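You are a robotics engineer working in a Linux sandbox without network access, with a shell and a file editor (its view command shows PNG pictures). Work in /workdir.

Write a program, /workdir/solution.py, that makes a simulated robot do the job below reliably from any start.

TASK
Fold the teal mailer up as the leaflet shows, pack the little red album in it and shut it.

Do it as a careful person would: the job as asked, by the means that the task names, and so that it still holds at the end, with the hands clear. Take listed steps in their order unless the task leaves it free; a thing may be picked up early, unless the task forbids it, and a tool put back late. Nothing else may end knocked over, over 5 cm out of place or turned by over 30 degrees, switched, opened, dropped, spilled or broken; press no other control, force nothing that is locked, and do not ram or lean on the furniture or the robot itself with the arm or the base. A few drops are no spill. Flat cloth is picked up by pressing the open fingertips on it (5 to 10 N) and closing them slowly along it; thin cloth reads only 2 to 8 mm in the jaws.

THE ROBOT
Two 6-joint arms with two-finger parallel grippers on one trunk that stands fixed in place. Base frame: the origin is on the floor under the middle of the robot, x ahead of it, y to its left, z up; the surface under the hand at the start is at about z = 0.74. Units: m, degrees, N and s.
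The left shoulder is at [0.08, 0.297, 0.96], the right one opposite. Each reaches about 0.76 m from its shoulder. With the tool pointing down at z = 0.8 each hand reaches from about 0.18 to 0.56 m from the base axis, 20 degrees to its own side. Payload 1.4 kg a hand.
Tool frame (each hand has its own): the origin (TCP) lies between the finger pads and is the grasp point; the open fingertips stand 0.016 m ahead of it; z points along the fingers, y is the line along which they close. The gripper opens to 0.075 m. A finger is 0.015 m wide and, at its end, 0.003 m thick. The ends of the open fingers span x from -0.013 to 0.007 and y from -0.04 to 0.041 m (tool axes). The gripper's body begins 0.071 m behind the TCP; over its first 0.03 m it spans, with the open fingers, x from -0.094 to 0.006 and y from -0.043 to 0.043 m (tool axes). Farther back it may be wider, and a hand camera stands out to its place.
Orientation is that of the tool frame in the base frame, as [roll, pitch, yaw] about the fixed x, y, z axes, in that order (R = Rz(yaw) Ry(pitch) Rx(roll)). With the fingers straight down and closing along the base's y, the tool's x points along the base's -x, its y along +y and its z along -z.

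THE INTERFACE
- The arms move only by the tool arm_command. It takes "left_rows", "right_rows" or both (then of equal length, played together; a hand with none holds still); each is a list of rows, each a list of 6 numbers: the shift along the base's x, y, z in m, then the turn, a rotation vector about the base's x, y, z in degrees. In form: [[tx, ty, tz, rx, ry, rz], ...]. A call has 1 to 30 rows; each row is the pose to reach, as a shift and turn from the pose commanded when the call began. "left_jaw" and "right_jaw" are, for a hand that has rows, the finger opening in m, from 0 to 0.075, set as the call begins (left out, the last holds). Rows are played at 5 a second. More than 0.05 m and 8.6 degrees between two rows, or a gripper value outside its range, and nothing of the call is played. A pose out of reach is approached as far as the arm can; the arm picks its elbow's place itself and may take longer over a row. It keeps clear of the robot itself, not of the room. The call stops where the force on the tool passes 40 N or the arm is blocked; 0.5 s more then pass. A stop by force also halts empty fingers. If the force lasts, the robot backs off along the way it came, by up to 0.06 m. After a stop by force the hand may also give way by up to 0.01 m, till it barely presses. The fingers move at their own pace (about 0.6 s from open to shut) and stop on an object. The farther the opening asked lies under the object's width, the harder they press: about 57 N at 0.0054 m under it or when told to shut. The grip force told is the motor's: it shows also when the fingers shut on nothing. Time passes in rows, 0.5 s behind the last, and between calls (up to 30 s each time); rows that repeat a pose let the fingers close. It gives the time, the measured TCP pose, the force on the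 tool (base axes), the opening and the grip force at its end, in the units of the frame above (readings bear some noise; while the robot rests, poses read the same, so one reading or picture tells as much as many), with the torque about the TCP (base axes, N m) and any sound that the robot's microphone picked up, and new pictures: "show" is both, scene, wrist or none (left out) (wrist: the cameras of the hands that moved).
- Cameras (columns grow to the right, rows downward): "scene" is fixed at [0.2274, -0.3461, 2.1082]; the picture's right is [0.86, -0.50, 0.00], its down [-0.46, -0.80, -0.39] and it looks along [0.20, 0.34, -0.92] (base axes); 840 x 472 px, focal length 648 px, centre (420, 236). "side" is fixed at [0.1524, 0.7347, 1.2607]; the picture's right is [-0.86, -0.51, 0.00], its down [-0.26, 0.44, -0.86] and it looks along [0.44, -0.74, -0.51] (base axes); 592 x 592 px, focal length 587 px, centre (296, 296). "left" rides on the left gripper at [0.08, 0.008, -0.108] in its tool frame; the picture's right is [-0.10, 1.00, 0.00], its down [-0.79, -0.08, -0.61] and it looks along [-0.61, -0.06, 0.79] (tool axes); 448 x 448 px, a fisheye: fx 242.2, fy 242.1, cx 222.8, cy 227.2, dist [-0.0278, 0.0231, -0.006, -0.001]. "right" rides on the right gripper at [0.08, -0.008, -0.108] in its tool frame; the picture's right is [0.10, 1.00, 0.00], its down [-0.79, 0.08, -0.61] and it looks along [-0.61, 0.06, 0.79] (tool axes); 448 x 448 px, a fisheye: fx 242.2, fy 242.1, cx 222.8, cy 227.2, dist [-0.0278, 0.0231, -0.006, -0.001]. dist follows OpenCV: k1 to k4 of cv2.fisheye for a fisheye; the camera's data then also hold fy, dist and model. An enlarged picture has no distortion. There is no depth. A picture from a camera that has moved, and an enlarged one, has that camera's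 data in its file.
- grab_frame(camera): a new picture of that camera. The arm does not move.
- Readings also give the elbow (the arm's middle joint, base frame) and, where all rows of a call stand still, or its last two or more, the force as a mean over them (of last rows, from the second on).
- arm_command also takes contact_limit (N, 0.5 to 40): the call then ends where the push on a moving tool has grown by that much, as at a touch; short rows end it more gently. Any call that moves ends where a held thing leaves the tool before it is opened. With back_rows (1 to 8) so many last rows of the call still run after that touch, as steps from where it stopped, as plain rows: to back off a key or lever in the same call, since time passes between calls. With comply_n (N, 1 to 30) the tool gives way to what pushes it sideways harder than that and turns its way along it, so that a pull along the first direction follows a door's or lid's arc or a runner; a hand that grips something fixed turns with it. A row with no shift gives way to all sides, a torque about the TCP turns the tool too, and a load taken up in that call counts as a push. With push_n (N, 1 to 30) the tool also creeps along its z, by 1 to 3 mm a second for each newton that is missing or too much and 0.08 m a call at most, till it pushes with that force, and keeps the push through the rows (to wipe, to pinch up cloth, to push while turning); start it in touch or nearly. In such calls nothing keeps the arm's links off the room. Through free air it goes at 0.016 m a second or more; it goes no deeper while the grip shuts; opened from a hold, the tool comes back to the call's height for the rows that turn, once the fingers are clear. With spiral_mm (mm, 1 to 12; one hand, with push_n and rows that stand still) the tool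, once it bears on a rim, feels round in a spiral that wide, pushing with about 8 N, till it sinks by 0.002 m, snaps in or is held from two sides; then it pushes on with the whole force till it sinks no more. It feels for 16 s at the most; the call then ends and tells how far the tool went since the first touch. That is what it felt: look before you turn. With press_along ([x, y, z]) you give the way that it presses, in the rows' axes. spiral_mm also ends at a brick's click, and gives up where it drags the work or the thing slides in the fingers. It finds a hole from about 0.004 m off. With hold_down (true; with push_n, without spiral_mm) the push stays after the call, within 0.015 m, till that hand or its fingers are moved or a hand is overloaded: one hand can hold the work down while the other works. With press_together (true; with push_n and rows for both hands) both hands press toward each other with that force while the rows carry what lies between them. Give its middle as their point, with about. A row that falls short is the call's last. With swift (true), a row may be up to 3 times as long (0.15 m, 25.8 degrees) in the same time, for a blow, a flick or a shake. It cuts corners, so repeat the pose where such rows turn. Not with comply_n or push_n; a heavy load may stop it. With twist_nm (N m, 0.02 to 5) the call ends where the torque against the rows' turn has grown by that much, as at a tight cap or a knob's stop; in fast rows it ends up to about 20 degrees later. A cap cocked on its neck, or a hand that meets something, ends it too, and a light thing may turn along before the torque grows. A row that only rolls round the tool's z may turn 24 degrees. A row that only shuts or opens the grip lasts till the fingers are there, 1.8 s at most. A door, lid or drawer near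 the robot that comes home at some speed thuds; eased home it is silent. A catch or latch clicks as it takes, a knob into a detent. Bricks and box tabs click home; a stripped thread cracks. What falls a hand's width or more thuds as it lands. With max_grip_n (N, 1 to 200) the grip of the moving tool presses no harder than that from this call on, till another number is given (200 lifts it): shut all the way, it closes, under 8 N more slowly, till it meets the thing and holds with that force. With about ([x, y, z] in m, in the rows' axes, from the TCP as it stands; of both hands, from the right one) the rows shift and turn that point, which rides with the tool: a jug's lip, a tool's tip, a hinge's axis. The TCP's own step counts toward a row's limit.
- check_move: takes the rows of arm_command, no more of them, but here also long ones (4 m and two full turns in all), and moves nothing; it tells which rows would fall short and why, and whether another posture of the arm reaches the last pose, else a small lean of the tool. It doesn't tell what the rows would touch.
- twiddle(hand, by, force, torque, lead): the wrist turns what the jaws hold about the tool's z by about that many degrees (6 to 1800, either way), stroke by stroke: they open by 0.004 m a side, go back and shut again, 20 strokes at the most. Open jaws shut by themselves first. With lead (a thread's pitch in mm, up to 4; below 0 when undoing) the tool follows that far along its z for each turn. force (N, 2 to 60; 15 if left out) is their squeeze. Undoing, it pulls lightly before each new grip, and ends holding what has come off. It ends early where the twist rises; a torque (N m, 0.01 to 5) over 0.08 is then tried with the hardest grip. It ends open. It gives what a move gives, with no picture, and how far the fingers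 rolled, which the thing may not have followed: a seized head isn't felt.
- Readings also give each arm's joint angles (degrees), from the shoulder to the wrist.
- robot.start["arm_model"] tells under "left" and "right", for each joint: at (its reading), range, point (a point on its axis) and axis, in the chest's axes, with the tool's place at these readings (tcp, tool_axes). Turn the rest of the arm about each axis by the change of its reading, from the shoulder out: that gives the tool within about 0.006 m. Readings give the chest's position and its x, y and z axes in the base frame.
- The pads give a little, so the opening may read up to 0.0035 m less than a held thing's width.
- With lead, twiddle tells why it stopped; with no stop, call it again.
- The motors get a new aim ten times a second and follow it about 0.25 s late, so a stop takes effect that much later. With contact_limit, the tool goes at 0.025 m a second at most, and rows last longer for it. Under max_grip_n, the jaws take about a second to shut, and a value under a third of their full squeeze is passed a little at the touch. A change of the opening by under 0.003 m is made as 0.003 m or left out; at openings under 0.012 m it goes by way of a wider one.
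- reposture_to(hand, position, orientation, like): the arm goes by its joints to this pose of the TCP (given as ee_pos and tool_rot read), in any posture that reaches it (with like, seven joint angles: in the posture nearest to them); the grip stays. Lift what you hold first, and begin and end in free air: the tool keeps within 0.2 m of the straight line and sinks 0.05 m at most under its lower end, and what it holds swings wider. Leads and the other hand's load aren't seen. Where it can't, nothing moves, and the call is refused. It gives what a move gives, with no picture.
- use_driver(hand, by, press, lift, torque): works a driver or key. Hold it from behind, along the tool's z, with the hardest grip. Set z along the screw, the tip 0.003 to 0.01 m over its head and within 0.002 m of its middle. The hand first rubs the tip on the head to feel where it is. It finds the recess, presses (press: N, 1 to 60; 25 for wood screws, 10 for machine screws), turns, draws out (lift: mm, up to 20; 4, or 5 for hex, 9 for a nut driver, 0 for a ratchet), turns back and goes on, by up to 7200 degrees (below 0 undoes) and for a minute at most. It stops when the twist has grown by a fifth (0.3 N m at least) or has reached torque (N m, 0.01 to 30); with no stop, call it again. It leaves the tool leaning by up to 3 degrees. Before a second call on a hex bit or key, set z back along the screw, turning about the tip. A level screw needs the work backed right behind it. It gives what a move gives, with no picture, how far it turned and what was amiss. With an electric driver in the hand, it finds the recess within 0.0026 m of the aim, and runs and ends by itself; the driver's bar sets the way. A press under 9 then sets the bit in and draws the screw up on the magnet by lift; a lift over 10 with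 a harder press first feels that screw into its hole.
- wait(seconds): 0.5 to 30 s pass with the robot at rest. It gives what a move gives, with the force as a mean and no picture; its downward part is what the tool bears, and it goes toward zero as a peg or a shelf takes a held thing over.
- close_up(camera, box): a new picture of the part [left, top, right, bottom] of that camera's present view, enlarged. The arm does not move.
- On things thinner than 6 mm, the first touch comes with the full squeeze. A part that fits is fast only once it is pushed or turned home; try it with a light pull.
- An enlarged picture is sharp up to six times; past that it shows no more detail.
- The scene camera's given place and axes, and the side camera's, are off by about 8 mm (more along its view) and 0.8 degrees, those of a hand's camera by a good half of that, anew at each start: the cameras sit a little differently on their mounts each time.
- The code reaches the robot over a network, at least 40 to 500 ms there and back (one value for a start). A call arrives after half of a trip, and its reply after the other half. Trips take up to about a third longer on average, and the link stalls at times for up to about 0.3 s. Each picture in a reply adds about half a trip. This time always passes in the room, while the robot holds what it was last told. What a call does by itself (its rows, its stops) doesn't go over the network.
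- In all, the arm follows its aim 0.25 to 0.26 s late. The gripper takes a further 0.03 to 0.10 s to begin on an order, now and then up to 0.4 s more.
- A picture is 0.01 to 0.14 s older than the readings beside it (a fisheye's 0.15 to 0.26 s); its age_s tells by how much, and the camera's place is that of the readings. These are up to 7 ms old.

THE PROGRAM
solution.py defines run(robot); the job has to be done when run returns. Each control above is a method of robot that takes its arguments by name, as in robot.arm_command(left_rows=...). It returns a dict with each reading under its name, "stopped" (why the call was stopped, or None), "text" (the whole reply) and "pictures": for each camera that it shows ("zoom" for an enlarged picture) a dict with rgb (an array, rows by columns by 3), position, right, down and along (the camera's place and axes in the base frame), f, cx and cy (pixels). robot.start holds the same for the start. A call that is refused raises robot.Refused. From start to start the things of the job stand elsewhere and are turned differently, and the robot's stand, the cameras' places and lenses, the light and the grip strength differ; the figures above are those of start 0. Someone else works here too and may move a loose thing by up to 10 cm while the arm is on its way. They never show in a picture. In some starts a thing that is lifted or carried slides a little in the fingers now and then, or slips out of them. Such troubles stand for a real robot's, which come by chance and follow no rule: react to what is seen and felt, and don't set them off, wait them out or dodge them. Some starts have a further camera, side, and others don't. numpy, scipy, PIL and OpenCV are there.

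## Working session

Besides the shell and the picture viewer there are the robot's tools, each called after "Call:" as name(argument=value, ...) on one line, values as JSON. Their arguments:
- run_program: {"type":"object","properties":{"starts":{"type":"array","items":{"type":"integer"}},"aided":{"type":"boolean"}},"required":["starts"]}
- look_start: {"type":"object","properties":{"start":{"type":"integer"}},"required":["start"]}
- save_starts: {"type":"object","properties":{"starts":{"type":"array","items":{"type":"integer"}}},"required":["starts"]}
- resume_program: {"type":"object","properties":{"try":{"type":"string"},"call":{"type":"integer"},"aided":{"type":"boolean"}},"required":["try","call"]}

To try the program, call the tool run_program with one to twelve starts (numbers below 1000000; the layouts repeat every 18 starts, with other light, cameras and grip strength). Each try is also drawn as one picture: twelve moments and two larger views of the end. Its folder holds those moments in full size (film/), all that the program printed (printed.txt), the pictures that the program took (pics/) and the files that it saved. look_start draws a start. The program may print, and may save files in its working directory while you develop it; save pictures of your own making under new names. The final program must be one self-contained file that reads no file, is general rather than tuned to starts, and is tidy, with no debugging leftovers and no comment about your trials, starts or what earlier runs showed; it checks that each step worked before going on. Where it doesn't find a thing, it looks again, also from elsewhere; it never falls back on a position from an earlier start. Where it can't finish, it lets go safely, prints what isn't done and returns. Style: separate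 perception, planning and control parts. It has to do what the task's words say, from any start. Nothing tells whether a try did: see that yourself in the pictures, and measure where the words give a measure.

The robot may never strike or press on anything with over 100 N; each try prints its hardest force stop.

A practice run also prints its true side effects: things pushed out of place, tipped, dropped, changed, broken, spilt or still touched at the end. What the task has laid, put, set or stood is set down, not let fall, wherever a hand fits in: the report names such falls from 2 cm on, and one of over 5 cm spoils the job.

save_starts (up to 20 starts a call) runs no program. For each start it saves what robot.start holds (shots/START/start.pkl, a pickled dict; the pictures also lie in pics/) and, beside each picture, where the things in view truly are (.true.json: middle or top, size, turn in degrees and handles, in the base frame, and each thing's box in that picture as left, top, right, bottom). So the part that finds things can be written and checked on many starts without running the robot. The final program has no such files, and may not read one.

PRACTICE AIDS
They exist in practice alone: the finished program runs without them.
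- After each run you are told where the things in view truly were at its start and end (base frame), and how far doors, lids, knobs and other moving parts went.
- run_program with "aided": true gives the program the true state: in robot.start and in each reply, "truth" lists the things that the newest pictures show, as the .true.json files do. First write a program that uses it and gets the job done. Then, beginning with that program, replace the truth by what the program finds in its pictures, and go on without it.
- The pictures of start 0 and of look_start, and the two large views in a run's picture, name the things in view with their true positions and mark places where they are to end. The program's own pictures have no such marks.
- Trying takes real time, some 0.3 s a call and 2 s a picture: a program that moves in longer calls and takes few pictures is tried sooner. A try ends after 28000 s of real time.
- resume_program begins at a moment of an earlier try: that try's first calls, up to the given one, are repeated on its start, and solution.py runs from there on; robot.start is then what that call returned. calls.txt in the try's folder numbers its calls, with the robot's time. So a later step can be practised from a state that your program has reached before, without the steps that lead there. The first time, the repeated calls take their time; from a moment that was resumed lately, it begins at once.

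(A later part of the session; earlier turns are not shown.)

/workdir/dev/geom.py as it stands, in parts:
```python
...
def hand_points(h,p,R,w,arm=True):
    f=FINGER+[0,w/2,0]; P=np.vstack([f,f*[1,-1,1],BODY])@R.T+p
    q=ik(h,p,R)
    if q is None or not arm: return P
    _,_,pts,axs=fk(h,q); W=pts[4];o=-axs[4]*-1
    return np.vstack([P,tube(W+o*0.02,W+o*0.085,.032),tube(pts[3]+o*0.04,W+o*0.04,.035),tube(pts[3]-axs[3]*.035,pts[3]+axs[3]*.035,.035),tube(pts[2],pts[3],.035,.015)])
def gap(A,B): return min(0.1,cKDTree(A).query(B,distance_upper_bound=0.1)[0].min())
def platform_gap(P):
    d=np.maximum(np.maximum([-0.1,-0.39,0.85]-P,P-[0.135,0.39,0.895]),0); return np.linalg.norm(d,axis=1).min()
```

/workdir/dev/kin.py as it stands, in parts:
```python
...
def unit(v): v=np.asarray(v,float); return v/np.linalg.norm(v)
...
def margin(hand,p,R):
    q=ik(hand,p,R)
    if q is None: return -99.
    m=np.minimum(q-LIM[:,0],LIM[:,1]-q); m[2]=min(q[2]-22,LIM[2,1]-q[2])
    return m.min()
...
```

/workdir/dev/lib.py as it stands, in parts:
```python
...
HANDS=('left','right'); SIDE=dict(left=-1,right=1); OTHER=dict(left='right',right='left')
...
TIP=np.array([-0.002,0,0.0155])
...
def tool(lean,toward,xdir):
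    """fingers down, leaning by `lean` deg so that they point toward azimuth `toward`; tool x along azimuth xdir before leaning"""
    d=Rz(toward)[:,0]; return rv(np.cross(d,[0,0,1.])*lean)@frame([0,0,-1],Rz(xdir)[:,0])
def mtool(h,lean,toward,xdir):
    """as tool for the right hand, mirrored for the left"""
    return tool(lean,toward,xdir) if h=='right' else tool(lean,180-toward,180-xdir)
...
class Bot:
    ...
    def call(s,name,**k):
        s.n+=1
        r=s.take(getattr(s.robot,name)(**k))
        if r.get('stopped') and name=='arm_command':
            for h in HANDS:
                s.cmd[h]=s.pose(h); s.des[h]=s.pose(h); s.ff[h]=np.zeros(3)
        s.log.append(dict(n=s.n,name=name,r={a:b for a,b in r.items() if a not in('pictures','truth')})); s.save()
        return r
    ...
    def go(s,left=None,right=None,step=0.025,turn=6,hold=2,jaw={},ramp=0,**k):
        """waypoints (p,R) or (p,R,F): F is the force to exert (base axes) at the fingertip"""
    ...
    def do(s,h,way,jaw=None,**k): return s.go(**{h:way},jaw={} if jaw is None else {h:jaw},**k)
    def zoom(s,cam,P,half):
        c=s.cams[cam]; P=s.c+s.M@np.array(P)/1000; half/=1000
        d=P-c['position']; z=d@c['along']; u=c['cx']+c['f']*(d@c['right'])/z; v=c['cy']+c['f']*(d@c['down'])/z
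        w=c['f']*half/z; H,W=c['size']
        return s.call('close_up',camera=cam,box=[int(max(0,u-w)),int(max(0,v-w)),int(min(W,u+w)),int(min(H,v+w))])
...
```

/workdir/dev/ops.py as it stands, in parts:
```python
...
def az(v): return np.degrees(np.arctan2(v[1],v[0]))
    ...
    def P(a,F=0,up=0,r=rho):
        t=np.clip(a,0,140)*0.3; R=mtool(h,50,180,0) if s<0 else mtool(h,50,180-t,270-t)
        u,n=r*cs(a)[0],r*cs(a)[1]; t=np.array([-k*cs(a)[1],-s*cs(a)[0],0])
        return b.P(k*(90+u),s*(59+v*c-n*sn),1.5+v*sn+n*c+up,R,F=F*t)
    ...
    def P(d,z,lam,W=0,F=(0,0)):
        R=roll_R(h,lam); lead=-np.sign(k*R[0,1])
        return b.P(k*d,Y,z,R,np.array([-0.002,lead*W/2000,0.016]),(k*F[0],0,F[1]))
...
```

View /tmp/a.png

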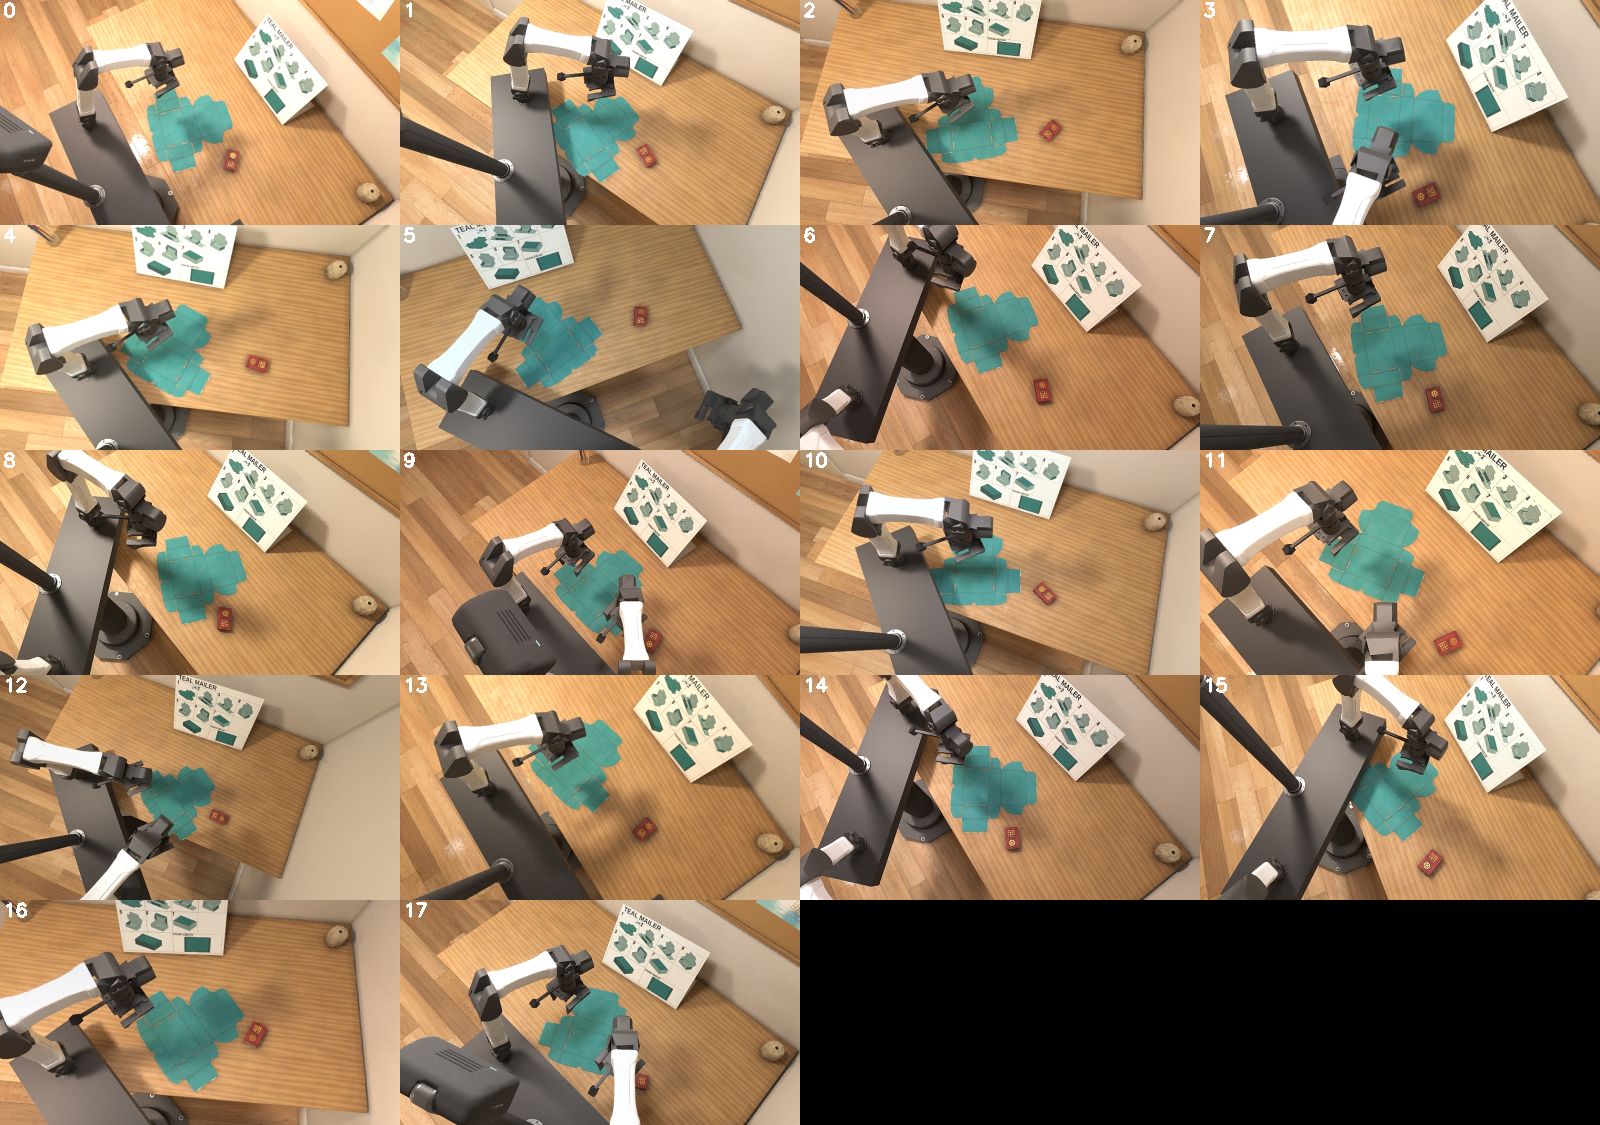

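```bash
cd /workdir; cat shots/0/pics/000_left.json; echo; head -c 900 shots/0/pics/000_left.true.json; echo; ls runs/080_start14 runs/080_start14/pics | head -30; python - <<'EOF'
import cv2,numpy as np
rows=[]
for s in (0,5,9,13):
    r=[]
    for c in ('scene','side','left','right'):
        im=cv2.imread(f'shots/{s}/pics/000_{c}.png'); H,W=im.shape[:2]
        if W>H: im=im[:,(W-H)//2:(W+H)//2]
        f=cv2.GaussianBlur(im.astype('f4'),(0,0),0.8)+6
        u=np.log((f[...,0]+f[...,1])/2/f[...,2])
        v=cv2.applyColorMap(np.clip((u+0.8)/1.6*255,0,255).astype('u1'),cv2.COLORMAP_TURBO)
        r+=[cv2.resize(im,(200,200),interpolation=cv2.INTER_AREA),cv2.resize(v,(200,200),interpolation=cv2.INTER_AREA)]
    rows.append(np.hstack(r))
bar=cv2.applyColorMap(np.tile(np.linspace(0,255,1600).astype('u1'),(20,1)),cv2.COLORMAP_TURBO)
for i in range(16): cv2.putText(bar,f'{-0.8+i*0.1:.1f}',(i*100,15),0,0.5,(255,255,255),1)
cv2.imwrite('/tmp/a.png',np.vstack(rows+[bar]))
EOF
```

```text
{"position": [0.2858, 0.2601, 1.0592], "right": [0.1017, 0.9948, 0.0074], "down": [0.7862, -0.0849, 0.6122], "along": [0.6096, -0.0565, -0.7907], "f": 242.2, "cx": 222.8, "cy": 227.2, "fy": 242.1, "dist": [-0.0278, 0.0231, -0.006, -0.001], "model": "fisheye", "age_s": 0.243}
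{"time_s": 0.0, "things": [{"name": "teal mailer", "centre": [0.379, 0.133, 0.741], "size": [0.186, 0.118, 0.003], "yaw": -105.0, "tilt": 0, "foot_top_z": [0.74, 0.743], "box": [62, 90, 202, 196]}, {"name": "little red album", "centre": [0.526, -0.137, 0.751], "size": [0.056, 0.09, 0.022], "yaw": -45.0, "tilt": 0, "foot_top_z": [0.74, 0.762], "box": [22, 220, 62, 263]}, {"name": "teal mailer inside", "top": [0.383, 0.132, 0.743], "size": [0.142, 0.091], "yaw": -105.0}, {"name": "teal mailer left front ear", "centre": [0.328, 0.267, 0.741], "handles": [[0.338, 0.287, 0.741]], "moves": "turns", "axis": [0.96, -0.26, 0.0], "pivot": [0.319, 0.243, 0.741], "now": -0.0, "shut_open": [90.0, 0.0], "box": [199, 77, 245, 116]}, {"name": "teal mailer left outer wall", "centre": [0.41, 0.249, 0.741], "moves": "turns", "axis": [0.96, -0.26, 0.0], "pivot": [0.403, 0.223, 0.741], "now": -0.0, "shut_ope
runs/080_start14:
calls.txt
film
film.png
log.pkl
notes.txt
pics
printed.txt
solution.py

runs/080_start14/pics:
381_zoom.json
381_zoom.png
382_zoom.json
382_zoom.png
385_zoom.json
385_zoom.png
387_zoom.json
387_zoom.png
389_zoom.json
389_zoom.png
391_zoom.json
391_zoom.png
393_zoom.json
393_zoom.png
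395_zoom.json
395_zoom.png
396_zoom.json
396_zoom.png
400_zoom.json
```

View /tmp/a.png

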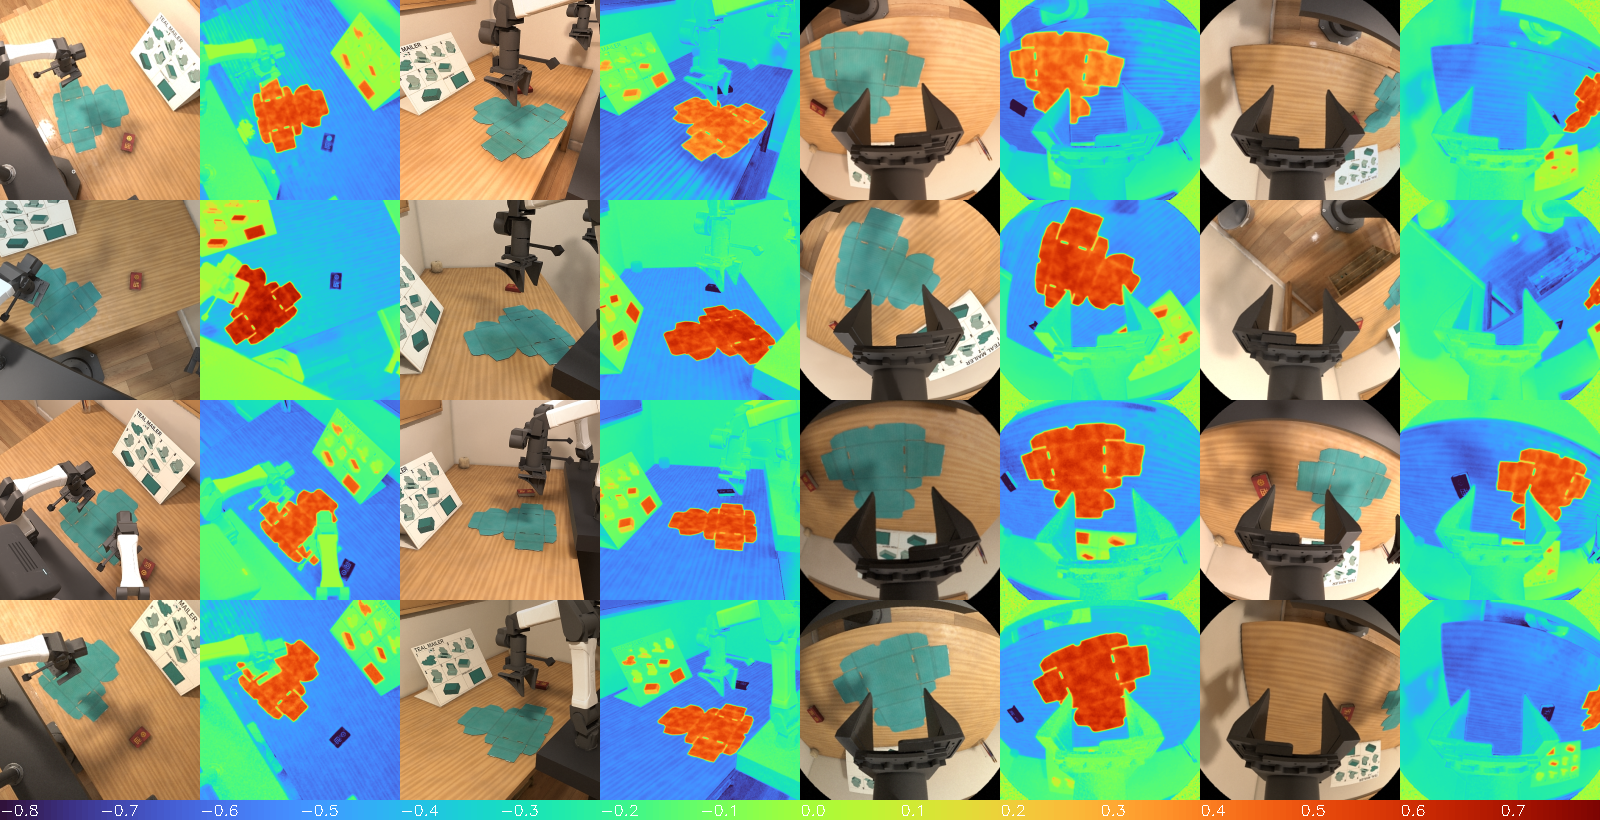

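```bash
cd /workdir; cat > dev/survey.py <<'EOF'
from ops import *
import pickle
def survey(b,n=16):
    data=[]; rng=np.random.default_rng(1)
    def keep(r,tag):
        data.append(dict(tag=tag,r={k:v for k,v in b.r.items() if k not in('pictures','truth','text')},pics=r.get('pictures',{}),sg={h:b.mem.get('sg'+h) for h in HANDS}))
    keep(b.robot.start,'start')
    home={h:(lambda p:(p,tool(0,0,az(p-BASE[h])+180)))(np.array([0.26,-0.40*SIDE[h],0.92])) for h in HANDS}
    b.go(**home,step=0.04,turn=8)
    keep(b.zoom('scene',(0,60,0),300),'scene'); keep(b.call('grab_frame',camera='side'),'side')
    for h in HANDS:
        o=geom.hand_points(OTHER[h],*home[OTHER[h]],0.075); k=0
        while k<n:
            R=mtool(h,rng.uniform(0,60),rng.uniform(60,260),rng.uniform(-180,180)); R=Rz(-90)@R
            tip=b.c+[*rng.uniform(-0.14,0.14,2),rng.uniform(0.04,0.14)]; p=tip-R@TIP
            if margin(h,p,R)<12 or tip[0]>0.52: continue
            cam=p+R@[0.08,0,-0.108]; al=R@[-0.61,0,0.79]
            if unit(b.c+b.M@[0,0.04,0]-cam)@al<0.8: continue
            q0,q1=ik(h,*b.des[h]),ik(h,p,R)
            if np.abs(q1-q0).max()>110: continue
            way=[fk(h,q0+(q1-q0)*t)[:2] for t in np.linspace(0,1,9)[1:]]
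            if any((lambda P:P[:,2].min()<0.77 or geom.platform_gap(P[:-100])<0.025 or geom.gap(P,o)<0.04 or P[:,0].max()>0.62)(geom.hand_points(h,*w,0.075)) for w in way): continue
            k+=1
            b.do(h,way,step=0.04,turn=8,hold=3,jaw=0.075 if k%3 else 0.0); keep(b.call('grab_frame',camera=h),h)
        q0,q1=ik(h,*b.des[h]),ik(h,*home[h]); b.do(h,(b.des[h][0]+[0,0,0.04],b.des[h][1]) if margin(h,b.des[h][0]+[0,0,0.04],b.des[h][1])>2 else b.des[h]); q0=ik(h,*b.des[h])
        b.do(h,[fk(h,q0+(q1-q0)*t)[:2] for t in np.linspace(0,1,9)[1:]],step=0.04,turn=8)
    pickle.dump((data,b.truth['teal mailer'],b.robot.start['arm_model']),open('survey.pkl','wb'))
EOF
cat > solution.py <<'EOF'
import sys; sys.path.insert(0,'/workdir/dev')
from survey import *
def run(robot):
    b=Bot(robot); survey(b)
EOF
for s in 14 0 5; do python dev/dry.py $s | tail -4; done
```

```text
dry ok 71 calls
dry ok 71 calls
call 36: joint 6 
dry ok 71 calls
```

Call:
run_program(starts=[14,0,5,8], aided=true)

```text
start 14: the program ran to its end; ended at 133 s after 71 calls; force stops 0; side effects: none; picture: runs/081_start14/film.png
truly, at the start (base frame, m): teal mailer middle [0.43, 0.047, 0.741], turned -79.0 degrees; little red album middle [0.632, -0.148, 0.751], turned -163.0 degrees; teal mailer inside top [0.434, 0.048, 0.743], turned -79.0 degrees; teal mailer left front ear middle [0.326, 0.145, 0.741], turned to -0.0 degrees (shut 90.0, open 0.0); teal mailer front wall middle [0.347, 0.031, 0.741], turned to 0.0 degrees (shut 90.0, open 0.0); teal mailer left outer wall middle [0.408, 0.165, 0.741], turned to -0.0 degrees (shut 90.0, open 0.0); teal mailer left wall top middle [0.402, 0.194, 0.741], turned to 0.0 degrees (shut 90.0, open 0.0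); teal mailer left inner wall middle [0.397, 0.223, 0.741], turned to 0.0 degrees (shut 90.0, open 0.0); teal mailer right front ear middle [0.369, -0.083, 0.741], turned to -0.0 degrees (shut 90.0, open 0.0); teal mailer left back ear middle [0.491, 0.177, 0.741], turned to 0.0 degrees (shut 90.0, open 0.0); teal mailer back wall middle [0.515, 0.063, 0.741], turned to -0.0 degrees (shut 90.0, open 0.0); teal mailer right outer wall middle [0.453, -0.071, 0.741], turned to -0.0 degrees (shut 90.0, open 0.0); teal mailer right wall top middle [0.458, -0.1, 0.741], turned to 0.0 degrees (shut 90.0, open 0.0); teal mailer right back ear middle [0.535, -0.051, 0.741], turned to 0.0 degrees (shut 90.0, open 0.0); teal mailer right inner wall middle [0.464, -0.129, 0.741], turned to 0.0 degrees (shut 90.0, open 0.0); teal mailer left lid wing middle [0.579, 0.178, 0.741], turned to 0.0 degrees (shut 90.0, open 0.0)
truly, at the end (base frame, m): teal mailer middle [0.43, 0.047, 0.741], turned -79.0 degrees; little red album middle [0.632, -0.148, 0.751], turned -163.0 degrees; teal mailer inside top [0.434, 0.048, 0.743], turned -79.0 degrees; teal mailer left inner wall middle [0.397, 0.223, 0.741], turned to 0.0 degrees (shut 90.0, open 0.0); teal mailer left wall top middle [0.402, 0.194, 0.741], turned to 0.0 degrees (shut 90.0, open 0.0); teal mailer left front ear middle [0.326, 0.145, 0.741], turned to -0.0 degrees (shut 90.0, open 0.0); teal mailer left outer wall middle [0.408, 0.165, 0.741], turned to -0.0 degrees (shut 90.0, open 0.0); teal mailer left back ear middle [0.491, 0.177, 0.741], turned to 0.0 degrees (shut 90.0, open 0.0); teal mailer right front ear middle [0.369, -0.083, 0.741], turned to -0.0 degrees (shut 90.0, open 0.0); teal mailer right inner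 wall middle [0.464, -0.129, 0.741], turned to 0.0 degrees (shut 90.0, open 0.0); teal mailer right wall top middle [0.458, -0.1, 0.741], turned to 0.0 degrees (shut 90.0, open 0.0); teal mailer front wall middle [0.347, 0.031, 0.741], turned to 0.0 degrees (shut 90.0, open 0.0); teal mailer right outer wall middle [0.453, -0.071, 0.741], turned to -0.0 degrees (shut 90.0, open 0.0); teal mailer left lid wing middle [0.579, 0.178, 0.741], turned to 0.0 degrees (shut 90.0, open 0.0)
truly, parts that move: teal mailer left front ear turns from 90 (shut) to 0 (open) degrees: -0 at the start, -0 to -0 on the way, -0 at the end; teal mailer front wall turns from 90 (shut) to 0 (open) degrees: 0 at the start, 0 to 0 on the way, 0 at the end; teal mailer left outer wall turns from 90 (shut) to 0 (open) degrees: -0 at the start, -0 to -0 on the way, -0 at the end; teal mailer left wall top turns from 90 (shut) to 0 (open) degrees: 0 at the start, 0 to 0 on the way, 0 at the end; teal mailer left inner wall turns from 90 (shut) to 0 (open) degrees: 0 at the start, 0 to 0 on the way, 0 at the end; teal mailer right front ear turns from 90 (shut) to 0 (open) degrees: -0 at the start, -0 to -0 on the way, -0 at the end; teal mailer left back ear turns from 90 (shut) to 0 (open) degrees: 0 at the start, 0 to 0 on the way, 0 at the end; teal mailer back wall turns from 90 (shut) to 0 (open) degrees: -0 at the start, -0 to -0 on the way, -0 at the end

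start 0: the program ran to its end; ended at 125 s after 71 calls; force stops 0; side effects: none; picture: runs/081_start0/film.png
truly, at the start (base frame, m): teal mailer middle [0.379, 0.133, 0.741], turned -105.0 degrees; little red album middle [0.526, -0.137, 0.751], turned -45.0 degrees; teal mailer inside top [0.383, 0.132, 0.743], turned -105.0 degrees; teal mailer left front ear middle [0.328, 0.267, 0.741], turned to -0.0 degrees (shut 90.0, open 0.0); teal mailer left outer wall middle [0.41, 0.249, 0.741], turned to -0.0 degrees (shut 90.0, open 0.0); teal mailer left wall top middle [0.418, 0.278, 0.741], turned to 0.0 degrees (shut 90.0, open 0.0); teal mailer left inner wall middle [0.426, 0.306, 0.741], turned to 0.0 degrees (shut 90.0, open 0.0); teal mailer front wall middle [0.297, 0.156, 0.741], turned to 0.0 degrees (shut 90.0, open 0.0); teal mailer left back ear middle [0.491, 0.223, 0.741], turned to 0.0 degrees (shut 90.0, open 0.0); teal mailer back wall middle [0.462, 0.111, 0.741], turned to -0.0 degrees (shut 90.0, open 0.0); teal mailer left lid wing middle [0.571, 0.186, 0.741], turned to 0.0 degrees (shut 90.0, open 0.0); teal mailer right front ear middle [0.267, 0.044, 0.741], turned to -0.0 degrees (shut 90.0, open 0.0); teal mailer right outer wall middle [0.347, 0.018, 0.741], turned to -0.0 degrees (shut 90.0, open 0.0); teal mailer lid middle [0.542, 0.089, 0.741], turned to -0.0 degrees (shut 90.0, open 0.0); teal mailer right back ear middle [0.43, 0.0, 0.741], turned to 0.0 degrees (shut 90.0, open 0.0); teal mailer right wall top middle [0.339, -0.011, 0.741], turned to 0.0 degrees (shut 90.0, open 0.0)
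truly, at the end (base frame, m): teal mailer middle [0.379, 0.133, 0.741], turned -105.0 degrees; little red album middle [0.526, -0.137, 0.751], turned -45.0 degrees; teal mailer inside top [0.383, 0.132, 0.743], turned -105.0 degrees; teal mailer left front ear middle [0.328, 0.267, 0.741], turned to -0.0 degrees (shut 90.0, open 0.0); teal mailer left inner wall middle [0.426, 0.306, 0.741], turned to 0.0 degrees (shut 90.0, open 0.0); teal mailer left wall top middle [0.418, 0.278, 0.741], turned to 0.0 degrees (shut 90.0, open 0.0); teal mailer left outer wall middle [0.41, 0.249, 0.741], turned to -0.0 degrees (shut 90.0, open 0.0); teal mailer front wall middle [0.297, 0.156, 0.741], turned to 0.0 degrees (shut 90.0, open 0.0); teal mailer left back ear middle [0.491, 0.223, 0.741], turned to 0.0 degrees (shut 90.0, open 0.0); teal mailer right front ear middle [0.267, 0.044, 0.741], turned to -0.0 degrees (shut 90.0, open 0.0); teal mailer back wall middle [0.462, 0.111, 0.741], turned to -0.0 degrees (shut 90.0, open 0.0); teal mailer right inner wall middle [0.332, -0.039, 0.741], turned to 0.0 degrees (shut 90.0, open 0.0); teal mailer left lid wing middle [0.571, 0.186, 0.741], turned to 0.0 degrees (shut 90.0, open 0.0); teal mailer right outer wall middle [0.347, 0.018, 0.741], turned to -0.0 degrees (shut 90.0, open 0.0); teal mailer right wall top middle [0.339, -0.011, 0.741], turned to 0.0 degrees (shut 90.0, open 0.0)
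truly, parts that move: teal mailer left front ear turns from 90 (shut) to 0 (open) degrees: -0 at the start, -0 to -0 on the way, -0 at the end; teal mailer left outer wall turns from 90 (shut) to 0 (open) degrees: -0 at the start, -0 to -0 on the way, -0 at the end; teal mailer left wall top turns from 90 (shut) to 0 (open) degrees: 0 at the start, 0 to 0 on the way, 0 at the end; teal mailer left inner wall turns from 90 (shut) to 0 (open) degrees: 0 at the start, 0 to 0 on the way, 0 at the end; teal mailer front wall turns from 90 (shut) to 0 (open) degrees: 0 at the start, 0 to 0 on the way, 0 at the end; teal mailer left back ear turns from 90 (shut) to 0 (open) degrees: 0 at the start, 0 to 0 on the way, 0 at the end; teal mailer back wall turns from 90 (shut) to 0 (open) degrees: -0 at the start, -0 to -0 on the way, -0 at the end; teal mailer left lid wing turns from 90 (shut) to 0 (open) degrees: 0 at the start, 0 to 0 on the way, 0 at the end

start 5: the program ran to its end; ended at 128 s after 71 calls; force stops 0; side effects: none; picture: runs/081_start5/film.png
truly, at the start (base frame, m): teal mailer middle [0.384, 0.166, 0.741], turned -28.0 degrees; little red album middle [0.686, -0.102, 0.751], turned -71.0 degrees; teal mailer inside top [0.386, 0.17, 0.743], turned -28.0 degrees; teal mailer left back ear middle [0.322, 0.295, 0.741], turned to 0.0 degrees (shut 90.0, open 0.0); teal mailer back wall middle [0.425, 0.241, 0.741], turned to -0.0 degrees (shut 90.0, open 0.0); teal mailer left outer wall middle [0.279, 0.223, 0.741], turned to -0.0 degrees (shut 90.0, open 0.0); teal mailer left lid wing middle [0.377, 0.365, 0.741], turned to 0.0 degrees (shut 90.0, open 0.0); teal mailer left wall top middle [0.252, 0.238, 0.741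], turned to 0.0 degrees (shut 90.0, open 0.0); teal mailer lid middle [0.465, 0.315, 0.741], turned to -0.0 degrees (shut 90.0, open 0.0); teal mailer left inner wall middle [0.227, 0.252, 0.741], turned to 0.0 degrees (shut 90.0, open 0.0); teal mailer left front ear middle [0.242, 0.147, 0.741], turned to -0.0 degrees (shut 90.0, open 0.0); teal mailer front wall middle [0.343, 0.091, 0.741], turned to 0.0 degrees (shut 90.0, open 0.0); teal mailer tuck flap middle [0.503, 0.386, 0.741], turned to -0.0 degrees (shut 90.0, open 0.0); teal mailer right back ear middle [0.526, 0.185, 0.741], turned to 0.0 degrees (shut 90.0, open 0.0); teal mailer right lid wing middle [0.555, 0.268, 0.741], turned to 0.0 degrees (shut 90.0, open 0.0); teal mailer right outer wall middle [0.49, 0.109, 0.741], turned to -0.0 degrees (shut 90.0, open 0.0)
truly, at the end (base frame, m): teal mailer middle [0.384, 0.166, 0.741], turned -28.0 degrees; little red album middle [0.686, -0.102, 0.751], turned -71.0 degrees; teal mailer inside top [0.386, 0.17, 0.743], turned -28.0 degrees; teal mailer left back ear middle [0.322, 0.295, 0.741], turned to 0.0 degrees (shut 90.0, open 0.0); teal mailer left lid wing middle [0.377, 0.365, 0.741], turned to 0.0 degrees (shut 90.0, open 0.0); teal mailer left inner wall middle [0.227, 0.252, 0.741], turned to 0.0 degrees (shut 90.0, open 0.0); teal mailer left wall top middle [0.252, 0.238, 0.741], turned to 0.0 degrees (shut 90.0, open 0.0); teal mailer left outer wall middle [0.279, 0.223, 0.741], turned to -0.0 degrees (shut 90.0, open 0.0); teal mailer lid middle [0.465, 0.315, 0.741], turned to -0.0 degrees (shut 90.0, open 0.0); teal mailer back wall middle [0.425, 0.241, 0.741], turned to -0.0 degrees (shut 90.0, open 0.0); teal mailer tuck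 flap middle [0.503, 0.386, 0.741], turned to -0.0 degrees (shut 90.0, open 0.0); teal mailer left front ear middle [0.242, 0.147, 0.741], turned to -0.0 degrees (shut 90.0, open 0.0); teal mailer front wall middle [0.343, 0.091, 0.741], turned to 0.0 degrees (shut 90.0, open 0.0); teal mailer right lid wing middle [0.555, 0.268, 0.741], turned to 0.0 degrees (shut 90.0, open 0.0); teal mailer right back ear middle [0.526, 0.185, 0.741], turned to 0.0 degrees (shut 90.0, open 0.0); teal mailer right outer wall middle [0.49, 0.109, 0.741], turned to -0.0 degrees (shut 90.0, open 0.0)
truly, parts that move: teal mailer left back ear turns from 90 (shut) to 0 (open) degrees: 0 at the start, 0 to 0 on the way, 0 at the end; teal mailer back wall turns from 90 (shut) to 0 (open) degrees: -0 at the start, -0 to -0 on the way, -0 at the end; teal mailer left outer wall turns from 90 (shut) to 0 (open) degrees: -0 at the start, -0 to -0 on the way, -0 at the end; teal mailer left lid wing turns from 90 (shut) to 0 (open) degrees: 0 at the start, 0 to 0 on the way, 0 at the end; teal mailer left wall top turns from 90 (shut) to 0 (open) degrees: 0 at the start, 0 to 0 on the way, 0 at the end; teal mailer lid turns from 90 (shut) to 0 (open) degrees: -0 at the start, -0 to -0 on the way, -0 at the end; teal mailer left inner wall turns from 90 (shut) to 0 (open) degrees: 0 at the start, 0 to 0 on the way, 0 at the end; teal mailer left front ear turns from 90 (shut) to 0 (open) degrees: -0 at the start, -0 to -0 on the way, -0 at the end

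start 8: the program ran to its end; ended at 137 s after 71 calls; force stops 0; side effects: none; picture: runs/081_start8/film.png
truly, at the start (base frame, m): teal mailer middle [0.469, 0.113, 0.741], turned -73.0 degrees; little red album middle [0.653, -0.064, 0.751], turned -2.0 degrees; teal mailer inside top [0.473, 0.114, 0.743], turned -73.0 degrees; teal mailer left front ear middle [0.355, 0.2, 0.741], turned to -0.0 degrees (shut 90.0, open 0.0); teal mailer front wall middle [0.388, 0.088, 0.741], turned to 0.0 degrees (shut 90.0, open 0.0); teal mailer left outer wall middle [0.434, 0.228, 0.741], turned to -0.0 degrees (shut 90.0, open 0.0); teal mailer left wall top middle [0.426, 0.257, 0.741], turned to 0.0 degrees (shut 90.0, open 0.0); teal mailer left inner wall middle [0.417, 0.285, 0.741], turned to 0.0 degrees (shut 90.0, open 0.0); teal mailer right front ear middle [0.422, -0.022, 0.741], turned to -0.0 degrees (shut 90.0, open 0.0); teal mailer left back ear middle [0.516, 0.248, 0.741], turned to 0.0 degrees (shut 90.0, open 0.0); teal mailer back wall middle [0.551, 0.138, 0.741], turned to -0.0 degrees (shut 90.0, open 0.0); teal mailer right outer wall middle [0.504, -0.002, 0.741], turned to -0.0 degrees (shut 90.0, open 0.0); teal mailer right wall top middle [0.512, -0.03, 0.741], turned to 0.0 degrees (shut 90.0, open 0.0); teal mailer right inner wall middle [0.521, -0.058, 0.741], turned to 0.0 degrees (shut 90.0, open 0.0); teal mailer right back ear middle [0.583, 0.027, 0.741], turned to 0.0 degrees (shut 90.0, open 0.0); teal mailer left lid wing middle [0.604, 0.26, 0.741], turned to 0.0 degrees (shut 90.0, open 0.0)
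truly, at the end (base frame, m): teal mailer middle [0.469, 0.113, 0.741], turned -73.0 degrees; little red album middle [0.653, -0.064, 0.751], turned -2.0 degrees; teal mailer inside top [0.473, 0.114, 0.743], turned -73.0 degrees; teal mailer left inner wall middle [0.417, 0.285, 0.741], turned to 0.0 degrees (shut 90.0, open 0.0); teal mailer left wall top middle [0.426, 0.257, 0.741], turned to 0.0 degrees (shut 90.0, open 0.0); teal mailer left front ear middle [0.355, 0.2, 0.741], turned to -0.0 degrees (shut 90.0, open 0.0); teal mailer left outer wall middle [0.434, 0.228, 0.741], turned to -0.0 degrees (shut 90.0, open 0.0); teal mailer left back ear middle [0.516, 0.248, 0.741], turned to 0.0 degrees (shut 90.0, open 0.0); teal mailer front wall middle [0.388, 0.088, 0.741], turned to 0.0 degrees (shut 90.0, open 0.0); teal mailer left lid wing middle [0.604, 0.26, 0.741], turned to 0.0 degrees (shut 90.0, open 0.0); teal mailer back wall middle [0.551, 0.138, 0.741], turned to -0.0 degrees (shut 90.0, open 0.0); teal mailer right front ear middle [0.422, -0.022, 0.741], turned to -0.0 degrees (shut 90.0, open 0.0)
truly, parts that move: teal mailer left front ear turns from 90 (shut) to 0 (open) degrees: -0 at the start, -0 to -0 on the way, -0 at the end; teal mailer front wall turns from 90 (shut) to 0 (open) degrees: 0 at the start, 0 to 0 on the way, 0 at the end; teal mailer left outer wall turns from 90 (shut) to 0 (open) degrees: -0 at the start, -0 to -0 on the way, -0 at the end; teal mailer left wall top turns from 90 (shut) to 0 (open) degrees: 0 at the start, 0 to 0 on the way, 0 at the end; teal mailer left inner wall turns from 90 (shut) to 0 (open) degrees: 0 at the start, 0 to 0 on the way, 0 at the end; teal mailer right front ear turns from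 90 (shut) to 0 (open) degrees: -0 at the start, -0 to -0 on the way, -0 at the end; teal mailer left back ear turns from 90 (shut) to 0 (open) degrees: 0 at the start, 0 to 0 on the way, 0 at the end; teal mailer back wall turns from 90 (shut) to 0 (open) degrees: -0 at the start, -0 to -0 on the way, -0 at the end
```

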